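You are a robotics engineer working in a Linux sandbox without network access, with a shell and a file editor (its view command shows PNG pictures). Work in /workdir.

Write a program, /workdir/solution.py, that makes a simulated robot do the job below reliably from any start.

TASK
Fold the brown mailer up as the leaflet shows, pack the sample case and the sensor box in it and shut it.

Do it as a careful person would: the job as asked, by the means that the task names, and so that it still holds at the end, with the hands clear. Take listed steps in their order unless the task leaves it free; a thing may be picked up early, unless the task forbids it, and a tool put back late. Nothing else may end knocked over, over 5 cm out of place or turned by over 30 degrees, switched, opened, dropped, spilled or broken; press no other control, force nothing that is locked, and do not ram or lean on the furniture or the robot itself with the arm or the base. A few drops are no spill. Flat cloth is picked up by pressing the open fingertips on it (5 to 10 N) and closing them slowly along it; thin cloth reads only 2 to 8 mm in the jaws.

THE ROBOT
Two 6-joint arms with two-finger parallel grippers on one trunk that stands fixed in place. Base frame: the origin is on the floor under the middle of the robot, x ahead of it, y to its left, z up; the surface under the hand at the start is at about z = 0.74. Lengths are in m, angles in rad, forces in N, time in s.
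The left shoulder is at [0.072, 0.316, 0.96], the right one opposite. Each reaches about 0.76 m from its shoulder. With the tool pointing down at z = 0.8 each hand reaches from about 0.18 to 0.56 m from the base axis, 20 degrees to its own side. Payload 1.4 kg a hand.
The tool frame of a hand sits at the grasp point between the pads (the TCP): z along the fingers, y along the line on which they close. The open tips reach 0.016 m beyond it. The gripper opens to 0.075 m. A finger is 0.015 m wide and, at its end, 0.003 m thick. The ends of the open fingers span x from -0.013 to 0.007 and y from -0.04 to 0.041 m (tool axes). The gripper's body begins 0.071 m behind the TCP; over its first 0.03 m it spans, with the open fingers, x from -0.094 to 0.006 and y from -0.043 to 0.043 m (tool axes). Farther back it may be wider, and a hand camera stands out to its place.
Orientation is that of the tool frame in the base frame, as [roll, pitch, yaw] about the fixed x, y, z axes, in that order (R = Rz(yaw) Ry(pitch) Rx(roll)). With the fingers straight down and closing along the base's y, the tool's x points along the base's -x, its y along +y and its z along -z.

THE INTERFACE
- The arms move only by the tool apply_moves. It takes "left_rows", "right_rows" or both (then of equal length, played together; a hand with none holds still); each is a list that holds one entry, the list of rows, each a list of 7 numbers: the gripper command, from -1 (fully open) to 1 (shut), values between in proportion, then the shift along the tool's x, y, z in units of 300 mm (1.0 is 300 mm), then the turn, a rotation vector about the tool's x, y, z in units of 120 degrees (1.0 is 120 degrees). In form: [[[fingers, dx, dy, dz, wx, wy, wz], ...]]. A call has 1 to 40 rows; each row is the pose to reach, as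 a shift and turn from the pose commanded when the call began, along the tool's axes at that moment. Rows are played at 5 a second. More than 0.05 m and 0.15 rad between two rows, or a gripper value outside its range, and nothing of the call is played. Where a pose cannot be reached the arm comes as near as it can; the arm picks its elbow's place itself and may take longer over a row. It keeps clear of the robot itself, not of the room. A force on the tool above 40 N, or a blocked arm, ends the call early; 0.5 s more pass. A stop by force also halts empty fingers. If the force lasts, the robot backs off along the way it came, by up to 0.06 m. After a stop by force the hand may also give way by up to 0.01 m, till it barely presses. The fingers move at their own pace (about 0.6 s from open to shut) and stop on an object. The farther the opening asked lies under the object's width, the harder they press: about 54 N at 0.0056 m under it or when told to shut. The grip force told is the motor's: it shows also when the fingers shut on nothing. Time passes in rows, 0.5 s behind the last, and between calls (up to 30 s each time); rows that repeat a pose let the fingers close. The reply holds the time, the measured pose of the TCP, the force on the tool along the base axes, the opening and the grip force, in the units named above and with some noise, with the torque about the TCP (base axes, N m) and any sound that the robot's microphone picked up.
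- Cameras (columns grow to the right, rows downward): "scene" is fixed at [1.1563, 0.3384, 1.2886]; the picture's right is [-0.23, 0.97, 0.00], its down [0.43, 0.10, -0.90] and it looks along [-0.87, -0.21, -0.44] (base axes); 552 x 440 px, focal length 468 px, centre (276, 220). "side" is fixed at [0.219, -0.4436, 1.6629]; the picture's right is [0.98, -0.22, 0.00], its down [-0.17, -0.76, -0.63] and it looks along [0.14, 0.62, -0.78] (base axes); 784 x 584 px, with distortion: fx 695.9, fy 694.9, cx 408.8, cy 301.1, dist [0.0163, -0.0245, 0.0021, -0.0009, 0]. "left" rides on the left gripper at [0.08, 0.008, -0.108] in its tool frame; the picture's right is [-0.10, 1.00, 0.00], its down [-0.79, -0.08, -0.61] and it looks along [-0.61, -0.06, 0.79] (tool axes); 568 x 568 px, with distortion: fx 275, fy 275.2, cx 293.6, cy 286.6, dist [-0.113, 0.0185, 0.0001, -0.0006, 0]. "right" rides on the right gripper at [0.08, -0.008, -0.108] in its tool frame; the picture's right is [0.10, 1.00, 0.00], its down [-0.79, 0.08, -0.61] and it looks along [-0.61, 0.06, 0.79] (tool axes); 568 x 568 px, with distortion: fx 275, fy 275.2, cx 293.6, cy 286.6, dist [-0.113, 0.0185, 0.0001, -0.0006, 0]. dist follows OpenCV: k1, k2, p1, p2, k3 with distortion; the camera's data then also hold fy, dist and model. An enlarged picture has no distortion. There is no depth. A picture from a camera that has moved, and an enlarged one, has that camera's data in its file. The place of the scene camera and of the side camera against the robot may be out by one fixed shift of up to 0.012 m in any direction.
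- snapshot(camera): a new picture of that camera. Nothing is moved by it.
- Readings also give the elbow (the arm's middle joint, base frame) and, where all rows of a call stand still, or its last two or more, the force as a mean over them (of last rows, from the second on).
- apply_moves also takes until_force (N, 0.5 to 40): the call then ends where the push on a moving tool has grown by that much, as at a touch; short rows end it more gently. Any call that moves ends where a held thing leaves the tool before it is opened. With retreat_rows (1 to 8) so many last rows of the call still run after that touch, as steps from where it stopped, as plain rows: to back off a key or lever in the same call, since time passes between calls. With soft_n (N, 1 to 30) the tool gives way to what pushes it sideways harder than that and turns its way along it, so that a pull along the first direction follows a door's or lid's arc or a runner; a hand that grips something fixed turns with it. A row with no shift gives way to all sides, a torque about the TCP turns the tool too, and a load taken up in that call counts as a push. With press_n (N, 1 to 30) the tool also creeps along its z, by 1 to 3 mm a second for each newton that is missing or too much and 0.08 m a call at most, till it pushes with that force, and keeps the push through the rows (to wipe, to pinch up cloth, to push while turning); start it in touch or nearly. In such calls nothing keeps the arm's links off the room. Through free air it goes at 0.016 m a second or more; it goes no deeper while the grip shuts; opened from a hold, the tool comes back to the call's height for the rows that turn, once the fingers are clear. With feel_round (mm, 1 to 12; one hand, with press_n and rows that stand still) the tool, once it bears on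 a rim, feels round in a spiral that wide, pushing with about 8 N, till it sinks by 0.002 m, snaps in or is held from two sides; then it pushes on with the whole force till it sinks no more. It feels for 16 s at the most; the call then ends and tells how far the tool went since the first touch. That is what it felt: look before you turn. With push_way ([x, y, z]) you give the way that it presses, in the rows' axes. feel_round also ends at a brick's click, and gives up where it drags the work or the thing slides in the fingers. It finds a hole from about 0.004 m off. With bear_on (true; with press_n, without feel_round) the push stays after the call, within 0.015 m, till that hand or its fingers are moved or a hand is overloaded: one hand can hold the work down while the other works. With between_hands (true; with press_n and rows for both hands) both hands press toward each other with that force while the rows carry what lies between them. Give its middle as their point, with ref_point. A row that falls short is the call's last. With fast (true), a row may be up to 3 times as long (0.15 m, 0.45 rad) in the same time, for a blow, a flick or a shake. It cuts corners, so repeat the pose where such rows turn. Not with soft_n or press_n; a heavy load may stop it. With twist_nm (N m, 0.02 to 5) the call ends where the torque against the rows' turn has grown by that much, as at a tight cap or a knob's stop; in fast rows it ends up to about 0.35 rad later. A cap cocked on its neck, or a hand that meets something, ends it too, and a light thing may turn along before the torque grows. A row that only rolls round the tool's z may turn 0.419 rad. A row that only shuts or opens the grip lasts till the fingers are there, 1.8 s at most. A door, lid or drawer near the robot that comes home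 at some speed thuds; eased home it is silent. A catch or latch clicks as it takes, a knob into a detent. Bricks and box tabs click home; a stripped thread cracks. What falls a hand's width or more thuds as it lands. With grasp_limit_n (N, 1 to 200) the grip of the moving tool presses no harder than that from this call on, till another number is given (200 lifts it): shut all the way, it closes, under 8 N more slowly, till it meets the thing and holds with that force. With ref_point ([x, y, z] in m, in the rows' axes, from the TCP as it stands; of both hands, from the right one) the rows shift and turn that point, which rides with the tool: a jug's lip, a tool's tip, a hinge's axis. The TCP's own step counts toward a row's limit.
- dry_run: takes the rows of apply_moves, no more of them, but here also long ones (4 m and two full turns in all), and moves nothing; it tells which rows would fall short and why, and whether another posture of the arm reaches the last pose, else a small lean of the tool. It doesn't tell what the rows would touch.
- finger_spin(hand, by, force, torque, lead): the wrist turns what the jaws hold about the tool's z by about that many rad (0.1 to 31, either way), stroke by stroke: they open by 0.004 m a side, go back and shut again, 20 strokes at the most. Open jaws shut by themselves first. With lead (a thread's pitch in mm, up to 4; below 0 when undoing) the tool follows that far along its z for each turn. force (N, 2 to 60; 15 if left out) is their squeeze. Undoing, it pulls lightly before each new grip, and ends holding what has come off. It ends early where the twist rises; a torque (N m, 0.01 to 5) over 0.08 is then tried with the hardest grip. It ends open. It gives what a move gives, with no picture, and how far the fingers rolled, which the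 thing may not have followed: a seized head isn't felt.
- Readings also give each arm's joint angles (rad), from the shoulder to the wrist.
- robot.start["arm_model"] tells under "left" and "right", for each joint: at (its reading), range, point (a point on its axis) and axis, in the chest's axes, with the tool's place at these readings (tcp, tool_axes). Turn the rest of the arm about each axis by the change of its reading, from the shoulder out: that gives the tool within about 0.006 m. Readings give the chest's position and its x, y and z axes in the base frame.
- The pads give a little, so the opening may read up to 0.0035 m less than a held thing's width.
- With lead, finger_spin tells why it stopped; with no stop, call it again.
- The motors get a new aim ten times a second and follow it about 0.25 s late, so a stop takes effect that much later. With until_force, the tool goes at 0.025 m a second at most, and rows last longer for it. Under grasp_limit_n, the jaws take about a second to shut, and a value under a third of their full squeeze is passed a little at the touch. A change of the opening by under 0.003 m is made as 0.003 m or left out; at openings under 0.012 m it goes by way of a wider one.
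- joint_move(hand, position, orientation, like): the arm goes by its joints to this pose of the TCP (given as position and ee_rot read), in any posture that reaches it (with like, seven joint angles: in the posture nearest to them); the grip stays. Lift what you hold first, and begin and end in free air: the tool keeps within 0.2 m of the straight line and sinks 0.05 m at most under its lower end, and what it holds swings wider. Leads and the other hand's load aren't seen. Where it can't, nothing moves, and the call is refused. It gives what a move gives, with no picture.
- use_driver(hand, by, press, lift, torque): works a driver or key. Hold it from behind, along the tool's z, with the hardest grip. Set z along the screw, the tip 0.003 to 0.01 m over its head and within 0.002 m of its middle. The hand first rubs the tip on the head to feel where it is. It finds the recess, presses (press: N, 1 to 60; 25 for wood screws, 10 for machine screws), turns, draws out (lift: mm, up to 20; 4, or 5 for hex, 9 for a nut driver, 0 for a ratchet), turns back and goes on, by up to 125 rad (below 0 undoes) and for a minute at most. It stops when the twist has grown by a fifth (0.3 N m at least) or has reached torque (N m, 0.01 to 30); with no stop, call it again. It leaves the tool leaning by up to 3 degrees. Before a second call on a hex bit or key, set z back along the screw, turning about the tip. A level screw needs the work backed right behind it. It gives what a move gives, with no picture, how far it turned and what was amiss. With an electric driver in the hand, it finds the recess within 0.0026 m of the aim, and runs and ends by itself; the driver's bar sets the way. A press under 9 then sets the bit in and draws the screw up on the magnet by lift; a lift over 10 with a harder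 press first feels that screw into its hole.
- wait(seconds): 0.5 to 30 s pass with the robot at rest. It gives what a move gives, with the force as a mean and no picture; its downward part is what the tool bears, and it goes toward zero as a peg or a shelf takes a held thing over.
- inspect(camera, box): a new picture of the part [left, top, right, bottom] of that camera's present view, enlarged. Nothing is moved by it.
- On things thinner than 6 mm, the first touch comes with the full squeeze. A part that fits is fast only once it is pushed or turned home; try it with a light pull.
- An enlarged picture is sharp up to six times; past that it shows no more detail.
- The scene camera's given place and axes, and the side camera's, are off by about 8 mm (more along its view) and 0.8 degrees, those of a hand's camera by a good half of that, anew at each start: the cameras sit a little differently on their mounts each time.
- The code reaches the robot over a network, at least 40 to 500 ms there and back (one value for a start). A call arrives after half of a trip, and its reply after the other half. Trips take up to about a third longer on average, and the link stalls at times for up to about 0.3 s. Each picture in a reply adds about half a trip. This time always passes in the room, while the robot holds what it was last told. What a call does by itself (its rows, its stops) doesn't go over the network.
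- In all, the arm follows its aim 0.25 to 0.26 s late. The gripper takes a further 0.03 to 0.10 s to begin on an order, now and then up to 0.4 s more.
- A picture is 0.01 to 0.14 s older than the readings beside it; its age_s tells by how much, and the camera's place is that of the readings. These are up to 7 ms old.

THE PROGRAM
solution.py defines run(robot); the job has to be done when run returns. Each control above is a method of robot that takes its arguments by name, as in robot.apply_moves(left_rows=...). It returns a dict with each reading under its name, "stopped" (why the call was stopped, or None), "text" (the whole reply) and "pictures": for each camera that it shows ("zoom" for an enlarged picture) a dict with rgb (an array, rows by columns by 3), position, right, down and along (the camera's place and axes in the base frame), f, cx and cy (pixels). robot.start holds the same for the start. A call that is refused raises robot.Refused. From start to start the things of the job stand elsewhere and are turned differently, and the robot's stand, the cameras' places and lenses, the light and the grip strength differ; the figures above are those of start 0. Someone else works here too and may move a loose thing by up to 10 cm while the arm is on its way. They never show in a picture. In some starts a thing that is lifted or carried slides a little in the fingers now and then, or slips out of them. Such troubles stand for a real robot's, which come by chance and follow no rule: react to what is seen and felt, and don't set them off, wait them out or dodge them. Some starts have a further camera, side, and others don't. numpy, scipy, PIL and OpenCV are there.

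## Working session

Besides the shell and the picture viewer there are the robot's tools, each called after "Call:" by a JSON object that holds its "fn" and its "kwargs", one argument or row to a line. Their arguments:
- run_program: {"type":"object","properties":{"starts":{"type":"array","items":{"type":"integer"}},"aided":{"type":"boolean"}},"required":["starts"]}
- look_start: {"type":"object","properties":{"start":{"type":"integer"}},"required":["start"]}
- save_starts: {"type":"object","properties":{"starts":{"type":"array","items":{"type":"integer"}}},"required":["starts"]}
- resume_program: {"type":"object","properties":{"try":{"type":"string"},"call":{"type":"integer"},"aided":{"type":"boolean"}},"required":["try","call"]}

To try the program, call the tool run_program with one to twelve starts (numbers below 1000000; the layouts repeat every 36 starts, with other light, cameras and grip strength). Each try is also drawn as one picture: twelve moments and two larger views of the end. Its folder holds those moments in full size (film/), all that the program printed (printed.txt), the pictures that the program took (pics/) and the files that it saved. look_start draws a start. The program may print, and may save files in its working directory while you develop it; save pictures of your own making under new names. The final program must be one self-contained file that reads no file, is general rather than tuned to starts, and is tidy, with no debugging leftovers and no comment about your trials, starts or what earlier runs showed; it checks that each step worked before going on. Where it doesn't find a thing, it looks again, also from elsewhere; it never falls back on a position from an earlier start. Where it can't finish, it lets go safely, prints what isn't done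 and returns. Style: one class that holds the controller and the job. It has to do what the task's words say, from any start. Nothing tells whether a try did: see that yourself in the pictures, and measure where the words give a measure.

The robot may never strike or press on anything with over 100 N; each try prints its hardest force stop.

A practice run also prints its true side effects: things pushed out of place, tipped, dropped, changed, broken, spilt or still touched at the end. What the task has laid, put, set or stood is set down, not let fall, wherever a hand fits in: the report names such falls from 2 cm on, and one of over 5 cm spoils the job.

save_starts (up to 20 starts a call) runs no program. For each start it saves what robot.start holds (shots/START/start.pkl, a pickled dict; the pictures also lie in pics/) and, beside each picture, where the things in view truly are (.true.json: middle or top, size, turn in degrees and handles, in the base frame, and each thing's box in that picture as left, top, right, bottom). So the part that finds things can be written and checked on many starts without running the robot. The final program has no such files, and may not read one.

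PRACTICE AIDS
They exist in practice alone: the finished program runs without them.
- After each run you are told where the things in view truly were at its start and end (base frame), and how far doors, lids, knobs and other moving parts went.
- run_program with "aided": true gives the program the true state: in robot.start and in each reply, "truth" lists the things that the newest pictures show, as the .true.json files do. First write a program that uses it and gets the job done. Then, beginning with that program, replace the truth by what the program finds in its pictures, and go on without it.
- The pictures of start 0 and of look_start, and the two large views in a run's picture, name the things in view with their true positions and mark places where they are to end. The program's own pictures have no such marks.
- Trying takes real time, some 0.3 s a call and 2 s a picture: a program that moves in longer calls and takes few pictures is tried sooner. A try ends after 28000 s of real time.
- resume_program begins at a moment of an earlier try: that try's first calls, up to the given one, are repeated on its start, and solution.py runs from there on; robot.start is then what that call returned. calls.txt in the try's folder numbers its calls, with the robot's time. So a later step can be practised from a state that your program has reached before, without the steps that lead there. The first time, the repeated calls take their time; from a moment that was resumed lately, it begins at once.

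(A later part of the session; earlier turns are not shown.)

```bash
cd /workdir; cat src/e_fold.py
```

```text
    # ------------------------------------------------------------ the flat blank

    def holder(self, s, busy, line=0, aside=45):
        """A waypoint for pressing the blank down near a line y = const, with room for the other hand, or None."""
        def pressing(x, y, out, ahead, roll):
            R = lean(about(Z, s * roll) @ -X, ahead, -s * out)
            return pose(R, carried(self.box, (x, y, CARD)) + 7 * np.hypot(*R[:2, 2]) * Z - R @ TIP), 0

        def ways(waypoint):
            beyond = self.bearable(s, waypoint[0], -28 * Z)[1], 0
            return {s: [self.shifted(waypoint, 45 * Z), waypoint, beyond], -s: busy}

        spots = np.vstack([grid((-80, -45, 0, 45, 80), (-98, -45, 0, 45, 98, 165)), grid((-140, 140), (-40, 0, 40))])
        usual = -aside * s * self.box[1, :2]
        spots = [(x, y, np.linalg.norm(usual - (x, y))) for x, y in spots if abs(y - line) < 95
                 and leeway(inverse(s, pressing(x, y, 20, 0, 0)[0])) > -0.25]
        variants = sorted(itertools.product(spots, (20, 30, 10, 40, 0), (0, -15, 15, -30), (0, -45, 45)),
                          key=lambda v: v[0][2] / 4 + abs(v[1] - 20) + abs(v[2]) + abs(v[3]) / 3)
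        holds = (pressing(x, y, *rest) for (x, y, _), *rest in variants)
        return self.choose((hold for hold in holds if self.bearable(s, hold[0], -28 * Z)[0][2] < -18
                            and self.clearance(s, [self.shifted(hold, 25 * Z)], SIDE_WALLS + EARS) > 12), ways, 30)

    def bear_down(self, s, waypoint, force):
        self.travel(s, (pose(p=25 * Z) @ waypoint[0], 0))
        self.go(s, waypoint, step=6, hold=0)
        self.press(s, -force * Z)

    def ease_off(self, s, height=45):
        if self.push[s].any():
            self.press(s, NO_PUSH, hold=2)
            self.go(s, self.by(s, height * Z), hold=0)

    def prying(self, panel, flip, lean_by):
        """Waypoints of the outer of the open fingers for each phase of creasing an ear or a side wall.

        The finger lifts the card by friction on its end face, about the fold nearest to the edge. Once
        that fold has taken a set, the finger gets under the card and sweeps the whole panel over.
        """
        (hinge, edge, radius, slant, top, *_), out = CREASES[panel], panel[1] * X

        def arc(angle, radius, tilt=5, z=0, knee=0):
            (cos, sin), R = polar(angle), lean(flip * TOWARD_ROBOT, panel[1] * tilt, lean_by)
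            point = hinge + knee * out + (radius - knee) * (cos * out + sin * Z) + (z + 5 * abs(R[1, 2])) * Z
            return self.at(point, R, OPEN, TIP + np.sign(R[:, 1] @ out) * OPEN / 2 * Y)

        lift = [arc(angle, edge, knee=max(0, edge - 66)) for angle in (12, 24, 37, 50)]
        sweep = [arc(angle, radius, slant, 3 + slant / 10) for angle in np.linspace(0, top, 10)]
        return {'hover': [arc(self.value(panel) / 2, edge + 16, z=30)],
                'touch': [arc(0, edge + 12, z=12), arc(0, edge + 9, z=-1), arc(0, edge, z=-1)],
                'ease': [arc(0, edge, z=4)], 'lift': lift[:2], 'bend': lift[2:],
                'sweep': [arc(35, edge + 25), arc(15, edge + 25, slant), arc(0, edge + 15, slant, 8), *sweep],
                'leave': [*sweep[-2:4:-1], arc(50, edge + 15, slant), arc(55, edge + 30, 15, 10)]}

    def plan_crease(self, panel):
        """Hand, its phases and the other hand's hold for creasing a panel where the blank lies, or None."""
        def busy(phases):
            return [*phases['hover'], phases['touch'][-1], *phases['sweep'][:3], phases['sweep'][-1]]

        hinge = CREASES[panel][0]
        for s in sorted(SIDES, key=lambda t: np.linalg.norm(SHOULDER[t] - carried(self.box, hinge * (1.4, 1, 0)))):
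            ways = (self.prying(panel, flip, lean_by) for lean_by in (0, 10, -10, 20, -20, 30, -30) for flip in SIDES)
            phases = self.choose(ways, lambda phases: {s: busy(phases)})
            held = self.push[-s].any() and abs(self.fingertip(-s)[1] - hinge[1]) < 102
            if phases and held and self.spare({s: busy(phases), -s: [self.by(-s)]}) > 20:
                return s, phases, self.by(-s)
            hold = phases and self.holder(-s, busy(phases), hinge[1])
            if hold:
                return s, phases, hold
        return None

    def creased(self, panel):
        return self.value(panel) > 0.75 * CREASES[panel][-1]

    def pry(self, s, phases, out, force, nearer):
        """Lift a flat panel by its edge; tells whether the edge held the finger back to the end."""
        *down, edge = phases['touch']
        self.go(s, *[self.shifted(waypoint, -nearer * out) for waypoint in down], edge, step=3, hold=0)
        self.press(s, -force * out - 2 * Z)
        for phase, down, step in (('ease', 0.2, 0.7), ('lift', 0.2, 8), ('bend', 0.55, 8)):
            self.rep(s,phase)
            if self.lag(s) @ out < -11:
                return False
            self.go(s, *phases[phase], push=-force * unit(out + down * Z), step=step, hold=0)
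        self.rep(s,'pried')
        return self.lag(s) @ out > -11

    def crease(self, panel):
        """While one hand holds the blank down, lift an ear or a side wall by its edge and bend it till it stays up.

        Later tries push harder, or come down nearer to the card, as the table's edge may catch the finger.
        """
        out, (*_, least, rest) = panel[1] * X, CREASES[panel]
        for harder, nearer in ((0, 0), (1.5, 0), (1.5, 6), (3, 0), (0, 6)):
            plan = self.plan_crease(panel)
            if plan is None:
                raise RuntimeError(f'the {panel[0]} is out of reach')
            s, phases, hold = plan
            before = np.linalg.inv(self.box)
            if not (self.push[-s].any() and np.allclose(hold[0], self.aim(-s))):
                for t in SIDES:
                    self.ease_off(t)
                self.approach({s: self.shifted(*phases['hover'], 30 * Z), -s: self.shifted(hold, 25 * Z)})
                self.sight(-s)
                self.bear_down(-s, (self.box @ before @ hold[0], 0), 28)
            self.travel(s, *phases['hover'])
            self.doubt('mailer', NUDGED)
            self.sight(s)
            phases = {name: [(self.box @ before @ T, gap) for T, gap in way] for name, way in phases.items()}
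            if self.value(panel) < 10 and not self.pry(s, phases, out, least + harder, nearer):
                self.go(s, *phases['hover'], push=NO_PUSH)
                self.sight(s)
            self.go(s, *phases['sweep'][:3], push=NO_PUSH, hold=0)
            self.rep(s,'set')
            self.go(s, *phases['sweep'][3:], step=10)
            self.rep(s,'swept')
            self.go(s, *phases['leave'], step=15)
            self.expect({panel: rest}, 8)
            if panel in EARS:
                self.doubt(PANELS[panel][0], 1)
            else:
                self.believe(panel, rest, 4)
                self.expect({('ridge', panel[1]): 4.5, ('inner', panel[1]): 11}, 1.5)
            self.sight(s, {}, {panel: rest / 2}, {panel: 5})
            if self.creased(panel):
                return
        raise RuntimeError(f'the {panel[0]} does not stay up')

    def by_ear(self, ear, lean_by, flip=1, depth=35, along=35):
        """Waypoints, by the angles of the ear and its wall, for a hand that pinches an ear from its free end."""
        wall, s = ear[0].split()[0], ear[1]
        point = s * (105 + depth), (66.5 + along) * (1 if wall == 'back' else -1)
        way = np.array([-s, -1]) * polar(lean_by)

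        def pinch(angle, wall_angle=self.value(wall), gap=0, back=0):
            return self.pinching(ear, {wall: wall_angle, ear: angle}, point, way, (0, -flip), gap, back)

        return pinch

    def face(self, s, waypoint):
        """Go to a waypoint just short of the mailer, and look from there."""
        self.travel(s, waypoint)
        self.doubt('mailer', NUDGED / 2)
        return self.sight(s)

    def take(self, s, *way):
        """Bring the open fingers about a panel, and close them on it at the last waypoint."""
        self.go(s, *way[:-1], step=10, hold=0)
        self.go(s, way[-1], hold=4)
        self.rep(s,'pinch')
        self.check_pinch(s)

    def check_pinch(self, s):
        if not 0.8 < self.read_gap(s) < 5:
            raise RuntimeError('the fingers missed the card')

    def release(self, s, waypoint, gap=56, back=45):
        self.go(s, waypoint, step=10, hold=0)
        self.go(s, (waypoint[0], gap), push=NO_PUSH, hold=3)
        self.go(s, self.by(s, back=back))

    def along(self, way, poses):
        """Waypoints that keep their place on the mailer while it goes through poses."""
        return [(pose_ @ np.linalg.inv(self.box) @ T, gap) for (T, gap), pose_ in zip(way, poses)]

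    def lies_at(self, x, slack):
        """Whether the mailer lies square before the robot, x away."""
        miss = self.value('mailer') - (x, 0, -90)
        return (abs(np.r_[miss[:2], wrapped(miss[2])]) < slack * np.array([7, 12, 2.5])).all()

    def toward(self, x, count, lateness=1):
        """Poses of the mailer on its way to lying square before the robot, x away."""
        now = self.value('mailer')
        way = np.array([x - now[0], -now[1], wrapped(-90 - now[2])])
        return [planar(*now + way * (k / count) ** lateness) for k in range(1, count + 1)]

    def haul(self, ways, poses, **options):
        """Take the mailer, which the hands pinch, through poses on the table, and the hands through waypoints on it."""
        self.move({s: self.along(way, poses) for s, way in ways.items()}, **{'step': 14, 'turn': 4, **options})
        self.state[SCENE][:3] = flat(poses[-1])
        self.doubt('mailer', NUDGED * 1.5)

    def plan_haul(self, plan):
        """The ear, hand and pinch that take the blank farthest along a plan, the ear's angle, and how far."""
        offers = []
        for ear in EARS:
            raised, cramped = self.value(ear) > 50, False
            if not raised:
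                on_table = carried(self.box, CREASES[ear][0] + 65 * ear[1] * X)[0] > self.depth - 530
                s, phases, _ = on_table and self.plan_crease(ear) or (None, None, None)
                if not phases:
                    continue
                cramped = self.spare({s: phases['sweep']}) < 14
            for lean_by, angle, flip, s in itertools.product((0, 15, -15, 30, -30), (85, 65, 105), SIDES, SIDES):
                pinch = self.by_ear(ear, lean_by, flip)
                way = [[pinch(angle), pinch(75, gap=56, back=45)], [pinch(angle), pinch(angle, gap=56, back=45)]]
                if self.clearance(s, [*way[0], *way[1], pinch(75, gap=56)], SIDE_WALLS) < 3:
                    continue
                count = len([*itertools.takewhile(lambda T: self.spare(
                    {s: self.along(way[T is not plan[0]], [T, T])}) > 15, plan)])
                merit = count / (1 + 3 * cramped) - (not raised) * min(2, count / 3)
                offers.append((merit, ear, s, pinch, angle, count))
                if count == len(plan):
                    break
        offers = [offer for offer in offers if offer[-1] >= min(len(plan), 5)]
        return max(offers, key=by_score)[1:] if offers else None

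    def shoves(self, goal):
        """Pushes on the blank's rim, as the fingertip's track and the blank's poses, the most helpful first."""
        offers, items = [], placed(self.scene)
        for x, y, u, v in RIM:
            point, way = np.array([x, y, 0]), -np.array([u, v, 0])
            turn = np.cross(point - PIVOT, way)[2] / 150 ** 2
            step = pose(p=PIVOT) @ planar(*way[:2], np.degrees(turn)) @ pose(p=-PIVOT)
            step = np.linalg.matrix_power(step, int(20 / (1 + (150 * turn) ** 2)))
            poses = [self.box]
            while len(poses) < 7:
                poses.append(poses[-1] @ step)
                outline = carried(poses[-1], OUTLINE)
                if outline[:, 0].max() > self.depth - 5 or min(
                        from_things(np.c_[outline, np.zeros(len(outline))], items)[len(PANELS):]) < 12:
                    break
                track = np.array([carried(self.box, point - 20 * way), *[carried(T, point - 5 * way) for T in poses]])
                if sample(self.table, table_cell(track)).min() > 15 and len(poses) > 2:
                    offers.append((np.square(outline - carried(goal, OUTLINE)).mean(), track, poses[-1]))
        return [offer[1:] for offer in sorted(offers, key=by_score)]

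    def shove(self, goal):
        """Push the blank some way toward a pose with the shut fingertips, which trail on the table."""
        for track, after in self.shoves(goal):
            def trailing(s, tilt, roll):
                R = lean(about(Z, roll) @ unit(SHOULDER[s] - track[0]), *tilt * unit(track[-1] - track[0])[:2])
                return s, [(pose(R, point + 7 * np.hypot(*R[:2, 2]) * Z - R @ TIP), 0) for point in track]

            variants = itertools.starmap(trailing, itertools.product(SIDES, (12, 24), (0, 60, -60)))
            s, way = self.choose(variants, lambda variant: dict([variant])) or (None, None)
            if way and self.headroom(s, pose(p=30 * Z) @ way[0][0], 0) > 15:
                break
        else:
            raise RuntimeError('the blank is out of reach')
        self.retire(-s)
        self.bear_down(s, way[0], 2.5)
        self.rep(s,'down')
        self.go(s, *way[1:], step=7)
        self.rep(s,'shoved')
        self.ease_off(s)
        self.retire(s)
        place, _ = self.search('blank', [self.shoot(t) for t in SIDES], flat(after), (70, 70, 25))
        self.believe('mailer', place, (10, 10, 3))
        for t in SIDES:
            self.sight(t)

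    def place_blank(self, slack=1):
        """Bring the flat blank before the robot with its lid pointing away, leading it by a raised ear."""
        goal = np.array([self.flat_x, 0, -90])
        for _ in range(16):
            if self.lies_at(self.flat_x, slack):
                return
            slack = 1
            self.tell=False
            plan = self.slide_plan(goal)
            for t in SIDES:
                self.ease_off(t)
            offer = self.plan_haul(plan)
            if offer is None:
                self.note('shove',self.value('mailer'))
                self.shove(plan[:7][-1])
                continue
            ear, s, pinch, angle, count = offer
            self.tell=True; self.note('haul',ear,s,angle,count,len(self.slide_plan(goal)))
            if not self.creased(ear):
                self.crease(ear)
            for t in SIDES:
                self.ease_off(t)
            self.retire(-s)
            self.face(s, pinch(75, gap=56, back=45))
            self.take(s, pinch(75, gap=56), pinch(75))
            self.go(s, pinch(angle), hold=0)
            self.haul({s: [pinch(angle)] * count}, self.slide_plan(goal)[:count], hold=2)
            self.rep(s,'hauled')
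            self.release(s, pinch(angle))
            self.doubt(ear, 5)
            self.sight(s)
        raise RuntimeError('the blank does not come into place')

    def crease_blank(self):
        """Place the blank, and crease its ears."""
        self.place_blank()
        for ear in EARS:
            if not self.creased(ear):
                self.place_blank(3)
                self.crease(ear)
        for s in SIDES:
            self.ease_off(s)
```

```bash
cd /workdir; cat src/e_walls.py src/f_pack.py; sed -n 330,357p src/a_base.py; cat dev/harness.py
```

```text
    # ------------------------------------------------------------ the walls

    def crank(self, wall, goal, x=None):
        """With the right hand on its ear, turn the front or back wall up to an angle, bringing the mailer to x.

        The lower the ear lies, the more upright and the farther out the fingers come in, to miss the side wall.
        The mailer is moved late, when the lid has risen clear of what stands behind it.
        """
        def way(pinch):
            return [pinch(*angles) for angles in np.linspace(start, (ear_to, goal), 9)[1:]]

        def poses():
            return self.toward(x, 8, 3) if x else [self.box] * 8

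        def entry(pinch, back):
            low = np.clip(66 - self.value(ear), 0, 22)
            return self.shifted(pinch(ear_from + low, start[1], 56, back), low * np.array([1.6, 0, -0.4]))

        ear, (ear_from, ear_to, *spot) = (wall + ' ear', RIGHT), (80, 73, 38, 35) if goal < 70 else (75, 91, 30, 43)
        start = ear_from, self.value(wall)
        pinches = [self.by_ear(ear, lean_by, 1, *spot) for lean_by in range(-40, 60, 3)]
        pinches = [pinch for pinch in pinches if from_table(pinch(ear_to, goal)[0]) > 6]
        pinch = self.choose(pinches, lambda pinch: {RIGHT: [
            entry(pinch, 30 if wall == 'front' else 18), entry(pinch, 0), pinch(*start),
            *self.along(way(pinch), poses())[3::4]]}, np.inf)
        if pinch is None and goal > 80 and start[1] < 26:
            self.crease_wall(wall, 76)
            return self.crank(wall, goal, x)
        if pinch is None:
            raise RuntimeError(f'the {wall} wall is out of reach')
        self.face(RIGHT, entry(pinch, 30))
        self.take(RIGHT, entry(pinch, 0), pinch(*start, 44), pinch(*start))
        self.haul({RIGHT: way(pinch)}, poses(), push={RIGHT: -5 * Z}, late=True, step=8)
        self.rep(RIGHT,'top')
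        self.expect({wall: goal}, 4)
        return pinch

    def crease_wall(self, wall, goal, x=None):
        """Bend the front or back wall up so that it stays raised, and leave the mailer at x."""
        rest = 0.55 * goal - (10 if wall == 'back' else 5)
        if x:
            if self.value(wall) > 0.6 * rest and abs(self.value('mailer')[0] - x) < 12:
                return
            self.retire(LEFT)
        pinch = self.crank(wall, goal, x)
        self.go(RIGHT, *[pinch(*angles) for angles in np.linspace((73, goal), (85, rest), 4)[1:3]], step=10, hold=0)
        self.release(RIGHT, pinch(85, rest + 2), back=30)
        self.expect({wall: rest}, 4)
        self.expect({(wall + ' ear', RIGHT): 64})
        self.retire(RIGHT)
        self.sight(RIGHT, {}, {wall: 0})
        if self.value(wall) < 0.6 * rest:
            raise RuntimeError(f'the {wall} wall does not stay up')

    def level(self):
        """Press down the floor of a blank that has tipped onto its lid."""
        hold = self.holder(LEFT, [self.rest(RIGHT)], aside=0)
        if hold is None:
            raise RuntimeError('the blank is out of reach')
        self.travel(LEFT, self.shifted(hold, 90 * Z))
        self.go(LEFT, hold, step=4, hold=0)
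        self.press(LEFT, -4 * Z, hold=6)
        self.believe('tilt', 0, 0.01)
        self.ease_off(LEFT, 90)
        self.retire(LEFT)
        self.doubt('mailer', NUDGED)
        self.sight(LEFT)

    def raise_front(self):
        """Get a finger under the front wall, sweep it up, pinch it, and so bring the mailer to its place."""
        def arc(angle, radius, tilt, z):
            (cos, sin), (ahead, out) = polar(angle), polar(tilt)
            R = frame((-0.27, out, -ahead), X)
            return self.at((72, -66.5 - radius * cos, radius * sin + z), R, OPEN, TIP - np.sign(R[1, 1]) * OPEN / 2 * Y)

        def pinch(angle, gap=0):
            waypoint = self.pinching('front', {'front': angle}, (72, -99.5), (-0.27, 1), (1, 0), gap)
            return self.shifted(waypoint, folded('front', {'front': angle})[:3, 2] * max(gap / 2 - 1.5, 0))

        def entry():
            if self.value('front') > 35:
                return (arc(35, 80, 10, 50), arc(35, 78, 25, 15), arc(30, 70, 25, 2), arc(28, 55, 25, 2),
                        arc(25, 45, 25, 2))
            return arc(0, 72, 10, 70), arc(0, 72, 25, 25), arc(0, 70, 25, 6), arc(0, 55, 25, 6), arc(10, 50, 25, 4)

        hold = self.holder(LEFT, [entry()[2], arc(65, 42, 25, 2), pinch(93)], aside=0)
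        if hold is None:
            raise RuntimeError('the front wall is out of reach')
        self.approach({LEFT: self.shifted(hold, 25 * Z), RIGHT: entry()[0]})
        self.bear_down(LEFT, hold, 25)
        self.doubt('mailer', NUDGED / 2)
        self.sight(RIGHT)
        self.go(RIGHT, *entry()[1:3], step=12, hold=0)
        self.go(RIGHT, *entry()[3:], step=6, hold=0)
        self.go(RIGHT, arc(25, 42, 25, 2), arc(35, 42, 25, 2), step=6, push=(0, 3, 3), hold=0)
        self.peek(RIGHT,'swept')
        self.go(RIGHT, *[arc(angle, 42, 25, 2) for angle in (45, 55, 65)], step=6, push=(0, 5, 2.5))
        self.peek(RIGHT,'swept')
        self.go(RIGHT, *[pinch(65, gap) for gap in (60, 45, 30, 15, 0)], step=4, hold=3)
        self.peek(RIGHT,'pinch')
        self.check_pinch(RIGHT)
        self.go(RIGHT, *map(pinch, (75, 85, 93)), step=6, push=(0, 2, -6))
        self.peek(RIGHT,'up')
        self.trim[RIGHT] = self.lag(RIGHT) * Z
        self.go(RIGHT, pinch(97), push=-3 * Z)
        self.ease_off(LEFT, 90)
        self.expect({'front': 92}, 3)
        self.expect({('front ear', s): 84 for s in SIDES})
        self.haul({RIGHT: [pinch(97)] * 2}, self.toward(self.tray_x, 2), step=8)
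        self.peek(RIGHT,'hauled')
        self.settle(RIGHT, (1, 1, 0), 18)
        self.go(RIGHT, pinch(97), push=-10 * Z, hold=3)
        self.peek(RIGHT,'hauled')

    def straddle(self, s, height=0, roll=0, gap=68):
        """The waypoint at which the slanted edges of the open fingers lie across the top of a side of the mailer."""
        R = about(X, roll) @ lean(-s * X, 30 * s)
        edge = np.array([-28, -np.sign(R[1, 1]) * (gap / 2 + 2), -11])
        return self.at((107 * s, -gap / 2 - 2, 60 + height), R, gap, edge)

    def stand_walls(self):
        """Stand the front and back walls up; the left hand keeps them so by bearing on their ears.

        It comes down from inside, the way that the side wall under it yields. At the end it spreads
        its fingers a little, so that the walls don't lean into the way of the other side wall.
        """
        self.raise_front()
        self.travel(LEFT, self.straddle(LEFT, 70, 14))
        self.sight(LEFT)
        self.go(LEFT, self.shifted(self.straddle(LEFT, 42, 14), 40 * X), hold=0)
        self.go(LEFT, self.straddle(LEFT, 12, 14), step=8)
        self.rep(LEFT,'over')
        self.settle(LEFT, (1, 1, 0))
        self.go(LEFT, self.straddle(LEFT, 0, 14), step=4, hold=0)
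        self.press(LEFT, -12 * Z)
        self.rep(LEFT,'press')
        self.grip(RIGHT, 50, push=NO_PUSH)
        self.go(RIGHT, self.by(RIGHT, (25, 0, 70)))
        self.doubt('front', 4)
        self.crank('back', 91)
        self.go(LEFT, self.straddle(LEFT), turn=2.3, push=-24 * Z, hold=3)
        self.rep(LEFT,'both')
        self.grip(RIGHT, 24, hold=4, push=NO_PUSH)
        self.go(RIGHT, self.by(RIGHT, (0, -5, 50)), self.at((125, -10, 150), lean(TOWARD_ROBOT, 10, -20), 24), step=15)
        self.grip(LEFT, OPEN)
        self.expect({'front': 89, 'back': 90}, 2)
        self.expect({ear: 84 for ear in EARS})
        self.balance_walls()

    def balance_walls(self):
        """Check the walls that the left hand keeps up, and roll it toward one that leans out."""
        roll = 0
        for tried in range(3):
            for panel in TOP:
                self.doubt(panel, 3)
            self.sight(RIGHT)
            front, back = self.value('front'), self.value('back')
            self.note('WALLS',front,back,roll)
            if not 70 < min(front, back) < 85 or abs(back - front) < 3 or tried == 2:
                break
            roll += np.clip((back - front) / 3.5, -3, 3)
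            self.go(LEFT, self.straddle(LEFT, 0, roll, OPEN), turn=2.3, hold=3)
            self.expect({'front': (front + back) / 2, 'back': (front + back) / 2}, 4)
        if min(front, back) < 80:
            raise RuntimeError('the walls do not stand')

    def astride(self, s, x, z, tilt, gap):
        """The waypoint that has the inner fingertip at x, z over a side of the mailer, the wrist tilted outward."""
        R = frame((-s * polar(tilt)[1], 0.34, -polar(tilt)[0]), TOWARD_ROBOT)
        return self.at((s * x, -12, z), R, gap, TIP - np.sign(s * R[0, 1]) * gap / 2 * Y)

    def rolled(self, s):
        """Whether a side wall has been rolled before and has kept its bend."""
        return self.value(('ridge', s)) + self.value(('inner', s)) > 50

    def roll_side(self, s):
        """Turn a side wall up and roll its inner half over the ears; a slanted finger presses the ridge down."""
        def finger(*where):
            return self.astride(s, *where)

        def on_wall(outer, fold, tilt, gap, off=1):
            x, _, z = carried(folded(('inner', s), side_wall(s, outer, fold)), (198 * s, 0, -off))
            return finger(s * x, z, tilt, gap)

        self.face(s, finger(215, 170, 20, 45))
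        if self.value(('outer', s)) < 20:
            raise RuntimeError(f'the {NAME[s]} side wall has been pressed flat')
        if not self.rolled(s):
            self.go(s, finger(225, 90, 42, 45), step=30, hold=0)
            self.go(s, on_wall(max(35, self.value(('outer', s))), 7, 42, 45, 8), step=15, hold=0)
            self.go(s, on_wall(65, 10, 42, 45), on_wall(80, 14, 45, 48), on_wall(91, 20, 48, 50), step=8)
            self.rep(s,'upright')
            self.go(s, *[on_wall(91, fold, 55, 52) for fold in (28, 36, 45)], step=6, push=(-3 * s, 0, -4))
        else:
            self.go(s, finger(125, 140, 42, OPEN), finger(118, 85, 42, OPEN), hold=0)
            self.go(s, finger(95, 86, 42, OPEN), finger(56, 102, 42, OPEN), step=8)
            self.peek(s,'upright')
            self.go(s, finger(80, 70, 55, 56), step=6, push=(-3 * s, 0, -2))
        self.peek(s,'level')
        self.go(s, finger(86, 60, 58, 52), step=4, push=(-3 * s, 0, -5), hold=0)
        self.press(s, (-4 * s, 0, -14))
        self.peek(s,'ridge')
        self.go(s, finger(86, 57, 30, 44), finger(86, 48, 5, 36), step=5, push=(-s, 0, -5), hold=0)
        self.peek(s,'past')
        self.go(s, finger(84, 26, 0, 39), step=4, push=-4 * Z)
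        self.rep(s,'deep')

    def push_tabs(self, s):
        """Squeeze a rolled side wall together, and bear down with a grip so light that the pads drag its tabs home."""
        self.go(s, self.astride(s, 89, 26, 0, 31), self.astride(s, 93, 26, 0, 23), self.astride(s, 105, 26, 0, 0),
                step=30, hold=5, push=NO_PUSH)
        for _ in range(4):
            self.grip(s, 0, hold=5, grasp_limit_n=16)
            self.note('grip',self.read_gap(s),self.reply[NAME[s]+'_finger_force'])
            if self.read_gap(s) < 9.8 and self.reply[NAME[s] + '_finger_force'] < 25:
                break
            self.grip(s, self.read_gap(s) + 5, hold=2, grasp_limit_n=200)
            self.grip(s, 0, hold=5)
        self.heard, height = '', self.fingertip(s)[2]
        for force, squeeze in ((24, 16), (34, 16), (34, 10)):
            if 'click' not in self.heard and self.fingertip(s)[2] > height - 12:
                self.go(s, self.by(s), push=(4 * s, force / 4, -force), hold=5, grasp_limit_n=squeeze)
                self.peek(s,force); self.note(self.reply[NAME[s]+'_force'],self.reply[NAME[s]+'_finger_force'],self.fingertip(s)[2])
        self.go(s, self.astride(s, 105, self.fingertip(s)[2], 0, 0), push=NO_PUSH, hold=2)
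        self.grip(s, 30, grasp_limit_n=200)
        self.go(s, self.astride(s, 90, 95, 0, 30), hold=0)

    def seat(self, s):
        """Bear down on a rolled side wall, which presses its tabs home and holds the mailer."""
        self.travel(s, self.straddle(s, 40, gap=64), self.straddle(s, 22, gap=64))
        self.go(s, self.straddle(s, 8, gap=64), step=5, hold=0)
        self.press(s, -26 * Z, hold=4)
        self.peek(s,'seat'); self.note(self.reply[NAME[s]+'_force'])

    def unseat(self, s):
        self.press(s, NO_PUSH)
        self.go(s, self.by(s, (0, -10, 50)), self.by(s, (40 * s, -20, 100)))

    def latched(self, s):
        """Whether a side wall stays up by itself; it and what it holds then count as fixed."""
        if min(self.value(('outer', s)), self.value('front'), self.value('back')) > 80:
            held = {name: angle for name, angle in TRAY.items() if name[-1] != -s}
            self.locked.update(held)
            self.expect(held, 0.5)
        return ('outer', s) in self.locked

    def latch(self, s):
        """Roll a side wall in and lock it, while the other hand holds the mailer."""
        for _ in range(3):
            self.roll_side(s)
            self.push_tabs(s)
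            self.expect(side_wall(s, 90, 90), 3)
            self.expect({(ear, s): 90 for ear in ('front ear', 'back ear')}, 1)
            for panel in TOP:
                self.doubt(panel, 2)
            self.seat(s)
            self.unseat(s)
            self.sight(s, {}, side_wall(s, 48, 54))
            if self.latched(s):
                return
        raise RuntimeError(f'the {NAME[s]} side wall does not stay locked')

    def fold_tray(self):
        """Stand the front and back walls up, and lock the side walls over their ears."""
        if not self.latched(RIGHT):
            if self.value('tilt') > 8:
                self.level()
            if self.value('front') < 35:
                if not self.lies_at(self.wall_x, 10):
                    self.place_blank()
                self.crease_wall('back', 63, self.wall_x)
                self.crease_wall('front', 42, self.wall_x)
            elif not self.lies_at(self.wall_x, 2):
                self.crease_wall('back', 88, self.wall_x)
            for s in SIDES:
                if self.value(('outer', s)) < 30 and not self.rolled(s):
                    self.crease(('outer', s))
            for s in SIDES:
                self.ease_off(s)
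            self.stand_walls()
            self.latch(RIGHT)
        if not self.latched(LEFT):
            self.seat(RIGHT)
            self.press(RIGHT, -17 * Z)
            if self.push[LEFT].any():
                self.unseat(LEFT)
            self.latch(LEFT)
            self.unseat(RIGHT)

    # ------------------------------------------------------------ packing

    def place_tray(self, x):
        """If the folded mailer has been shifted, take it between the two hands and slide it back."""
        def beside(s, off):
            return self.at((s * (111 + off), -15, 22), lean(camera, s * tilt), 0)

        for _ in range(4):
            if self.lies_at(x, 4):
                return
            poses = self.toward(x, 8)
            for count, tilt, camera in itertools.product((8, 5, 3), (30, 15, 45), (-Y, Y)):
< truncated lines 303-316 >
...)] for s in SIDES}, hold=0)
            for item in ITEMS:
                T = np.linalg.inv(before) @ planar(*self.value(item))
                if (abs(T[:2, 3]) < (108, 66)).all():
                    self.believe(item, (*flat(self.box @ T), CARD), (5, 5, 4, 0.01))
            for s in SIDES:
                self.retire(s)
                self.sight(s)
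        raise RuntimeError('the mailer does not come into place')

    def spans(self, item):
        """The least and the greatest x and y of an item in the mailer's frame."""
        corners = footprint(item, np.linalg.inv(self.box) @ planar(*self.value(item)))
        return corners.min(0), corners.max(0)

    def put(self, item, x, y, spread):
        """Take an item to lie square on the mailer's floor, its middle at x, y."""
        self.believe(item, (*flat(self.box @ planar(x, y, 0)), CARD), (*spread, 0.01))

    def inside(self, item):
        low, high = self.spans(item)
        return (low > (-103, -68)).all() and (high < (103, 68)).all()

    def check_tray(self, s):
        """Look into the mailer from above, and find again any item that should be there and isn't seen."""
        items = [item for item in ITEMS if self.inside(item)]
        self.travel(s, self.at((25 * s, -35, 105), lean(s * X, 5 * s, -18), OPEN))
        self.doubt('mailer', NUDGED / 2)
        for item in items:
            self.doubt(item, (3, 3, 3, 0))
        seen = self.sight(s)
        for item in items:
            if (seen[item] or 0) < 0.5:
                self.find_item(item)

    def lay(self, item, front, tilt, middle):
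        """Lay an item in the mailer with its front edge first, the hand leaning clear of the lid."""
        self.pick(item, upright=True)
        self.lift(30)
        s, _, hold = self.load
        if hold[2, 2] > -0.999:
            return self.park()
        turned = planar(0, ITEMS[item][1] / 2, 0 if s * hold[0, 0] > 0 else 180) @ hold
        x = np.clip(middle + (item == 'sensor box') * 6 * s - turned[0, 3], -14, 14)

        def tilted(z, ahead=0, aside=0):
            return self.box @ pose(about(X, tilt), (x + aside * s, front - ahead, CARD + z)) @ turned

        self.carry(*self.swing(s, self.aim(s), tilted(30, front + 45, 250)))
        self.carry(tilted(88, front + 45, 225), tilted(88, front + 30), tilted(60, 6), tilted(24))
        self.settle(s, (1, 1, 0))
        self.carry(tilted(1), step=4, push=-Z)
        self.rep(s,'down')
        self.unload(ITEMS[item][1] + 6)
        self.put(item, x, front + ITEMS[item][1] / 2, (4, 4, 3))
        self.go(s, self.by(s, (0, -8, 46)), self.by(s, (0, -25, 100)), step=10, hold=0)
        self.check_tray(s)

    def nudge(self, s, item, back):
        """Push an item in the mailer toward the front wall, till its far edge is at y = back."""
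        (left, _), (right, now) = self.spans(item)

        def behind(y, z):
            return self.at((np.clip((left + right) / 2, -25, 25), y, z), lean(s * X, 8 * s, -18), 0)

        self.go(s, behind(now - 10, 90), behind(now + 5, 50), behind(now + 13, 25), step=15)
        self.settle(s, (1, 1, 0))
        self.go(s, behind(now + 13, 11), behind(back + 7, 11), step=4, hold=2)
        self.settle(s, (0, 1, 0))
        self.rep(s,'nudged')
        self.put(item, (left + right) / 2, back - ITEMS[item][1] / 2, (3, 5, 4))
        self.go(s, behind(back + 12, 40), behind(back - 10, 100), hold=0)
        self.check_tray(s)

    def draw_back(self, item):
        """Drag an item in the mailer away from the front wall, with the shut fingertips pressed on its top."""
        (left, front), (right, back) = self.spans(item)

        def above(y, z):
            return self.at(((left + right) / 2, (front + back) / 2 + y, CARD + ITEMS[item][2] + z), lean(-X, 0, -12), 0)

        self.retire(RIGHT)
        self.travel(LEFT, above(-20, 90))
        self.go(LEFT, above(0, 40), above(5, 14), step=15)
        self.settle(LEFT, (1, 1, 0))
        self.go(LEFT, above(5, 4), step=4, push=-3 * Z, hold=2)
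        self.go(LEFT, above(20, 4), step=3, push=(0, 1.5, -3), hold=2)
        self.rep(LEFT,'drawn')
        self.put(item, (left + right) / 2, (front + back) / 2 + 10, (3, 7, 4))
        self.go(LEFT, above(15, 40), above(-10, 90), push=NO_PUSH, hold=0)
        self.doubt('mailer', NUDGED)
        self.check_tray(LEFT)

    def stow(self, item, front, tilt, middle=0, back=68):
        for _ in range(6):
            if not self.inside(item):
                self.lay(item, front, tilt, middle)
            elif self.spans(item)[1][1] > back + 6:
                self.nudge(LEFT, item, back)
            else:
                self.note(item,*self.spans(item))
                return
        raise RuntimeError(f'the {item} does not come to lie in its place')

    def pack(self):
        """The sample case goes in front and the sensor box behind it, both clear of where the flaps will go."""
        self.place_tray(self.tray_x + 5)
        if not self.inside('sensor box') or not self.inside('sample case'):
            self.retire(RIGHT)
            self.stow('sample case', -25, 10, back=3)
            self.retire(LEFT)
            self.stow('sensor box', 15.5, 20, np.mean(self.spans('sample case'), 0)[0])
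        for _ in range(3):
            self.note('case',*self.spans('sample case'))
            if self.spans('sample case')[0][1] < -53:
                self.draw_back('sample case')
        if not all(map(self.inside, ITEMS)):
            raise RuntimeError('the things are not both in the mailer')
LIDS = [*itertools.product((0, 12), (0, 23, 45, 72), (0, 18, 36, 55)),
        *itertools.product((28, 38, 48, 58, 68), (45, 58, 72), [88]), (75, 90, 89), (90, 90, 89)]
FOLDS = [[{'back': angle, 'tilt': 0} for angle in range(0, 91, 18)] + [{'back': a, 'tilt': a} for a in (15, 25, 35)],
         [{'front': angle} for angle in range(0, 91, 18)],
         [{'lid': lid, 'flap': flap, **dict.fromkeys(WINGS, wing)} for lid, flap, wing in LIDS],
         *[[side_wall(s, *angles) for angles in ((0, 0), (23, 0), (48, 9), (48, 27), (48, 54), (90, 90))]
           for s in SIDES],
         *[[{ear: angle} for angle in range(0, 91, 18)] for ear in EARS]]
# Panels that are creased while the blank lies flat: a point on the hinge, how far out the edge is,
# the radius, tilt and end of the finger's sweep, the push on the edge, and the angle that the panel springs back to.
CREASES = {(name, s): (np.array([s * x, y, 0]), *stroke) for s in SIDES for name, x, y, stroke in (
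    ('back ear', 105, 92, (62, 48, 25, 135, 6.5, 66)), ('front ear', 105, -92, (62, 48, 25, 135, 6.5, 66)),
    ('outer', 108, 0, (134, 108, 40, 124, 8, 51)))}


def footprint(item, T):
    """The x and y of the corners of an item at a pose, and of the middles of its long sides."""
    return carried(T, grid((-1, 0, 1), (-1, 1), [0]) * ITEMS[item] / 2)[:, :2]


def from_things(arm, poses):
    """Room between the balls of an arm and each body."""
    local = np.einsum('bij,bni->bnj', poses[:, :3, :3], arm[:, :3] - poses[:, None, :3, 3])
    d = local @ PLANES[..., :3].transpose(0, 2, 1) + PLANES[:, None, :, 3]
    faces, rim = d[..., :2].max(2), d[..., 2:].max(2)
    return (np.hypot(np.maximum(faces, 0), np.maximum(rim, 0)) - arm[:, 3]).min(1)



# ================= development harness (not part of the final program)
import pickle,os,time,traceback,json
np.set_printoptions(precision=1,suppress=True,linewidth=200)
def hinge_name(n):
    n=n.replace('brown mailer ',''); s=1 if n.startswith('right') else -1
    for k,v in (('tuck flap','flap'),('wing',('wing',s)),('lid','lid'),('front ear',('front ear',s)),('back ear',('back ear',s)),('outer',('outer',s)),('top',('ridge',s)),('inner',('inner',s)),('front wall','front'),('back wall','back')):
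        if k in n: return v
def short(n): return n[:5] if isinstance(n,str) else 'rl'[n[1]<0]+''.join(w[0] for w in n[0].split())
def truth_scene(things,scene=None):
    sc=np.full(SCENE_SIZE,np.nan) if scene is None else scene.copy()
    for t in things:
        c=np.array(t.get('centre',[0,0,0]))*1e3
        if t['name']=='brown mailer': sc[:3]=c[0],c[1],t['yaw']
        elif t['name'] in ITEMS: sc[SLOT[t['name']]]=c[0],c[1],t['yaw'],t['foot_top_z'][0]*1e3-TABLE
        elif 'now' in t: sc[SLOT[hinge_name(t['name'])]]=t['now']
    return sc
class Spy:
    def __init__(s,robot,dev): s.robot=robot; s.dev=dev; s.start=robot.start; s.Refused=robot.Refused
    def __getattr__(s,name):
        def call(**k):
            d=s.dev; d.n+=1; r=getattr(s.robot,name)(**k)
            for l in r['text'].split('\n'):
                if l.startswith(('stopped','heard','left hand','right hand')): d.note('   >',l[:200])
            d.truth=r.get('truth',[])
            return r
        return call
class Dev(Packer):
    def __init__(s,robot):
        s.log=open('log.txt','a'); s.n=0; s.told={}; s.bias=None; s.tell=True
        s.robot=Spy(robot,s)
        if not FROM: Packer.__init__(s,s.robot)
    def note(s,*a): print(s.n,*[round(float(x),2) if isinstance(x,(float,np.floating)) else x for x in a],file=s.log,flush=True)
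    def save(s,name):
        d={k:v for k,v in s.__dict__.items() if k not in('robot','log','views','skip')}; d['reply']={k:v for k,v in s.reply.items() if k!='pictures'}
        pickle.dump(d,open(f'{name}.pkl','wb')); s.note('CHECKPOINT',name,'t',s.reply['clock'],'real %.0f'%(time.time()-T0),'cpu %.0f'%time.process_time())
    def shoot(s,h):
        p=Packer.shoot(s,h); p['dev']=d=dict(h=h,n=s.n,reply=dict({k:v for k,v in s.reply.items() if k!='pictures'},truth=s.truth),pic={k:v for k,v in p.items() if k not in('light','tint','card','clear','votes','rgb','white','red','blue','green','hand','stance')},jpg=cv2.imencode('.png',p['rgb'])[1],**{k:pickle.loads(pickle.dumps(getattr(s,k))) for k in('state','cov','sent','push','grey','motors','gap','heading','mount')})
        os.makedirs('looks',exist_ok=True); pickle.dump(d,open(f'looks/{s.n:04d}.pkl','wb')); return p
    def look(s,h,*g,picture=None,**k):
        picture=picture or s.shoot(h); c0=s.camera(picture); b0=s.box; d=picture['dev']; d.update(state=s.state.copy(),cov=s.cov.copy(),guesses=g,kw=k); s.shot=d['reply']
        seen=Packer.look(s,h,*g,picture=picture,**k); d.update(after=s.state.copy()); pickle.dump(d,open(f'looks/{d["n"]:04d}.pkl','wb'))
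        tr=truth_scene(s.shot.get('truth',[])); sc=s.scene; txt=[]
        tip=lambda c,b:carried(np.linalg.inv(b)@c@np.linalg.inv(s.mount[h]),TIP)
        txt.append(f'd{tip(s.camera(picture),s.box)-tip(c0,b0)} box{sc[:3]}')
        if np.isfinite(tr[0]):
            e=sc[:3]-tr[:3]; e[2]=wrapped(e[2]); txt.append(f'e{e}')
        for n in HINGES:
            i=SLOT[n]; bad=abs(sc[i]-tr[i])>3
            if bad or abs(sc[i]-s.told.get(n,0))>2.5: txt.append(f'{short(n)}={sc[i]:.0f}'+(f'!{tr[i]:.0f}' if bad else '')+(f'({seen[n]:.1f})' if seen[n] is not None else '(-)')); s.told[n]=sc[i]
        if abs(sc[-1])>1: txt.append('TILT%.0f'%sc[-1])
        for n in ITEMS:
            i=SLOT[n]
            if sc[i][0]>0 and seen[n] is not None and (np.linalg.norm(sc[i]-s.told.get(n,0))>1.5):
                e=(sc[i]-tr[i])[:3]; e[2]=wrapped(e[2],180); txt.append(f'{short(n)}{sc[i][:3]}({seen[n]:.1f})'+(f'e{e}' if np.isfinite(e[0]) else '')); s.told[n]=sc[i].copy()
        s.note('look',NAME[h][0],'%.2f'%seen['mailer'],*txt); return seen
    def play(s,rows,options):
        n=len(rows[min(rows)]); worst={}
        for k in range(n):
            A={h:balls(h,inverse(h,rows[h][k][0] if h in rows else s.sent[h]),rows[h][k][1] if h in rows else s.gap[h]) for h in SIDES}
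            worst['arms']=min(worst.get('arms',99),from_arm(A[1],A[-1])+4)
            for h in rows: worst['body']=min(worst.get('body',99),from_body(h,A[h])); worst['limit']=min(worst.get('limit',99),1000*leeway(inverse(h,rows[h][k][0]))+1)
        bad={k:round(v) for k,v in worst.items() if v<10}
        if bad: s.note('TIGHT',[NAME[h] for h in rows],bad)
        stack=[f.name for f in traceback.extract_stack()]
        due=False
        for stage in set(stack)&set(INJECT or ()):
            INJECT[stage]-=1; due=INJECT[stage]==0
        if due:
            s.note('INJECTED',[f for f in stack[stack.index('work'):] if f not in('f','attempt','go','move','play','work')] if 'work' in stack else stack[-6:])
            Packer.play(s,{h:way[:max(1,len(way)//2)] for h,way in rows.items()},options)
            Packer.play(s,{h:[(s.read_pose(h),s.gap[h])]*2 for h in SIDES},{})
            s.adrift=set(); raise RuntimeError('injected')
        try: Packer.play(s,rows,options)
        except RuntimeError:
            for h in rows: s.note('STOP of',n,NAME[h][0],'last',np.degrees(inverse(h,rows[h][-1][0])),'read',np.degrees(s.read_joints(h)),'off',between(s.read_pose(h),rows[h][-1][0])[:3])
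            raise
    def route(s,h,goal,gap):
        r=Packer.route(s,h,goal,gap)
        if r[1]>5: s.note('ROUTE lacks',NAME[h],r[1])
        return r
    def aim_anew(s,h): s.note('ANEW',NAME[h],s.lag(h)); Packer.aim_anew(s,h)
    def find_fingertips(s,h,p):
        k=Packer.find_fingertips(s,h,p); s.note('tips',k,s.state[FLAWS[h]][28:31]); return k
    def peek(s,h,tag=''):
        FROM and s.robot.snapshot(camera=NAME[h]); s.rep(h,tag)
    def rep(s,h,tag=''):
        e=s.box[:3,:3].T@(carried(s.tool(h),TIP)-carried(s.aim(h),TIP)); tr=truth_scene(s.truth)
        s.note(tag,NAME[h][0],'err',e,'gap %.1f'%s.read_gap(h),*([f'box{tr[:3]}'] if np.abs(tr[:3]-s.told.get('box',0)).max()>1.5 and not s.told.update(box=tr[:3]) else []),*[f'{short(n)}:{tr[SLOT[n]]:.0f}' for n in HINGES if abs(tr[SLOT[n]]-s.told.get(n,0))>3])
def _wrap(name):
    def f(s,*a,**k):
        if name in s.skip: return
        s.note('==',name,*a); r=getattr(Packer,name)(s,*a,**k); s.save(f'{name}{s.n}'); return r
    setattr(Dev,name,f)
for _n in 'survey clear_away crease crease_blank stand_walls latch fold_tray pack crease_flap fold_wings lower_lid tuck'.split(): _wrap(_n)
def _mishap(s,e): s.note('MISHAP',e,[f.name for f in traceback.extract_tb(e.__traceback__)][1:]); s.save(f'mishap{s.n}')
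Dev.mishap=_mishap; Dev.skip=(); Dev.faults=0; RNG=np.random.default_rng(); INJECT=None
def upgraded(d):
    if 'joints' in d: d['motors']=d.pop('joints')
    if len(d['state'])<SCENE.stop: d['state']=np.r_[d['state'],0]; d['cov']=np.pad(d['cov'],(0,1)); d['cov'][-1,-1]=1e-4
    return d
def _rest(s,k): s.skip='survey clear_away crease_blank fold_tray pack'.split()[:k]; s.work()
Dev.go_on=_rest
T0=time.time()
def run(robot):
    cv2.setNumThreads(1)
    b=Dev(robot)
    if FROM: b.trim={s:np.zeros(3) for s in SIDES}; b.locked=set(); b.lid_down=False; b.load=None; b.caution=4; b.__dict__.update(upgraded(pickle.load(open('/workdir/runs/'+FROM+'.pkl','rb'))))
    try:
        for st in STAGES:
            b.note('==',st); eval('b.'+st); b.save(''.join(c for c in st if c.isalnum() or c in '-_'))
    except Exception:
        b.note(traceback.format_exc()[-900:]); print(traceback.format_exc()[-300:])
```

```bash
cd /workdir; cat dev/l.sh dev/sum.sh; grep -n "MISHAP\|INJECTED\|CHECKPOINT" runs/142_start203/log.txt | cut -c1-200; echo; grep -n "MISHAP\|INJECTED\|CHECKPOINT" runs/142_start204/log.txt | cut -c1-200 | tail -14;  echo; grep -n "MISHAP\|INJECTED\|CHECKPOINT" runs/142_start207/log.txt | cut -c1-200 | tail -12
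```

```text
# usage: sh dev/l.sh RUN:START from to [grep -v]
d=runs/$(echo $1 | sed 's/:/_start/'); awk -v a=$2 -v b=$3 '$1+0>=a && $1+0<=b' $d/log.txt | grep -Ev "CHECK|File|~~${4:+|$4}" | sed -E 's/\[ +/[/g; s/ +\]/]/g; s/  +/ /g; s/\. / /g; s/\.\]/]/g; s/ look / /; s/ gap 7[45][.0-9]*//' | cut -c1-${W:-125}
# usage: sh dev/sum.sh RUN  -> one-screen summary
for d in runs/$1_*; do echo "## ${d#*_start} $(grep CHECKPOINT $d/log.txt | tail -1 | cut -d' ' -f3-)"; grep -E "MISHAP|ROUTE|INJECTED|STOPPED|stopped|out of reach|Error|near |shove|^[0-9]+ depth${2:+|$2}" $d/log.txt | sed -E "s/\[ +/[/g; s/  +/ /g; s/'//g; s/\[(attempt, )?f, /[/" | cut -c1-${W:-140} | head -${H:-8}; done
26:36 CHECKPOINT survey36 t 116.7 real 102 cpu 8
32:47 CHECKPOINT clear_away47 t 148.3 real 141 cpu 14
47:74 INJECTED ['crease_blank', 'place_blank', 'crease', 'bear_down', 'travel']
49:76 MISHAP injected ['f', 'crease_blank', 'place_blank', 'f', 'crease', 'bear_down', 'travel', 'go', 'move', 'play']
50:76 CHECKPOINT mishap76 t 235.5 real 256 cpu 38
66:117 CHECKPOINT crease117 t 361.5 real 564 cpu 104
81:147 CHECKPOINT crease147 t 433.9 real 661 cpu 107
91:158 CHECKPOINT crease158 t 463.1 real 712 cpu 108
102:177 CHECKPOINT crease177 t 505.0 real 775 cpu 109
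103:179 CHECKPOINT crease_blank179 t 509.2 real 781 cpu 109
123:220 CHECKPOINT crease220 t 605.5 real 909 cpu 114
134:239 CHECKPOINT crease239 t 651.9 real 958 cpu 116
150:274 INJECTED ['fold_tray', 'stand_walls', 'crank', 'haul']
152:276 MISHAP injected ['f', 'fold_tray', 'f', 'stand_walls', 'crank', 'haul', 'move', 'play']
153:276 CHECKPOINT mishap276 t 732.1 real 1088 cpu 118
188:358 CHECKPOINT stand_walls358 t 953.9 real 1448 cpu 173
207:392 MISHAP the mailer is not where it was ['f', 'fold_tray', 'f', 'latch', 'sight']
208:392 CHECKPOINT mishap392 t 1030.4 real 1537 cpu 175
226:440 CHECKPOINT crease440 t 1180.7 real 1706 cpu 223
251:485 CHECKPOINT stand_walls485 t 1274.7 real 1856 cpu 226
269:519 MISHAP the mailer is not where it was ['f', 'fold_tray', 'f', 'latch', 'sight']
270:519 CHECKPOINT mishap519 t 1351.8 real 1955 cpu 228
283:555 CHECKPOINT crease555 t 1474.5 real 2102 cpu 294
306:591 MISHAP a hand met something: stopped in row 25 (right hand): the force on the tool passed its limit at 57 N (the readings are from after the stop); the commanded pose is now the measured one [
307:591 CHECKPOINT mishap591 t 1558.8 real 2222 cpu 298
308:597 CHECKPOINT work t 1576.8 real 2236 cpu 298

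220:417 CHECKPOINT pack417 t 959.0 real 1338 cpu 155
227:427 CHECKPOINT crease_flap427 t 987.5 real 1368 cpu 156
239:437 CHECKPOINT fold_wings437 t 1012.8 real 1418 cpu 157
247:448 CHECKPOINT lower_lid448 t 1034.8 real 1455 cpu 158
254:460 MISHAP the flap does not bend in ['shut', 'f', 'tuck']
255:460 CHECKPOINT mishap460 t 1068.2 real 1490 cpu 160
268:496 MISHAP the flap does not bend in ['shut', 'f', 'tuck']
269:496 CHECKPOINT mishap496 t 1156.3 real 1583 cpu 176
279:533 MISHAP the flap does not bend in ['shut', 'f', 'tuck']
280:533 CHECKPOINT mishap533 t 1242.3 real 1679 cpu 191
286:560 INJECTED ['shut', 'tuck', 'back_up', 'settle']
288:562 MISHAP injected ['shut', 'f', 'tuck', 'back_up', 'settle', 'go', 'move', 'play']
289:562 CHECKPOINT mishap562 t 1310.7 real 1740 cpu 205
290:566 CHECKPOINT work t 1317.4 real 1746 cpu 205

261:475 CHECKPOINT lower_lid475 t 1085.2 real 1501 cpu 167
265:487 INJECTED ['shut', 'tuck', 'settle']
267:489 MISHAP injected ['shut', 'f', 'tuck', 'settle', 'go', 'move', 'play']
268:489 CHECKPOINT mishap489 t 1116.1 real 1535 cpu 168
281:520 MISHAP the fingers missed the card ['shut', 'f', 'fold_wings', 'check_pinch']
282:520 CHECKPOINT mishap520 t 1198.7 real 1611 cpu 185
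297:559 MISHAP the flap does not bend in ['shut', 'f', 'tuck']
298:559 CHECKPOINT mishap559 t 1298.0 real 1713 cpu 205
311:593 CHECKPOINT fold_wings593 t 1381.2 real 1820 cpu 222
318:604 MISHAP the mailer is not where it was ['shut', 'f', 'lower_lid', 'sight']
319:604 CHECKPOINT mishap604 t 1402.0 real 1853 cpu 223
325:611 CHECKPOINT work t 1421.5 real 1865 cpu 224
```

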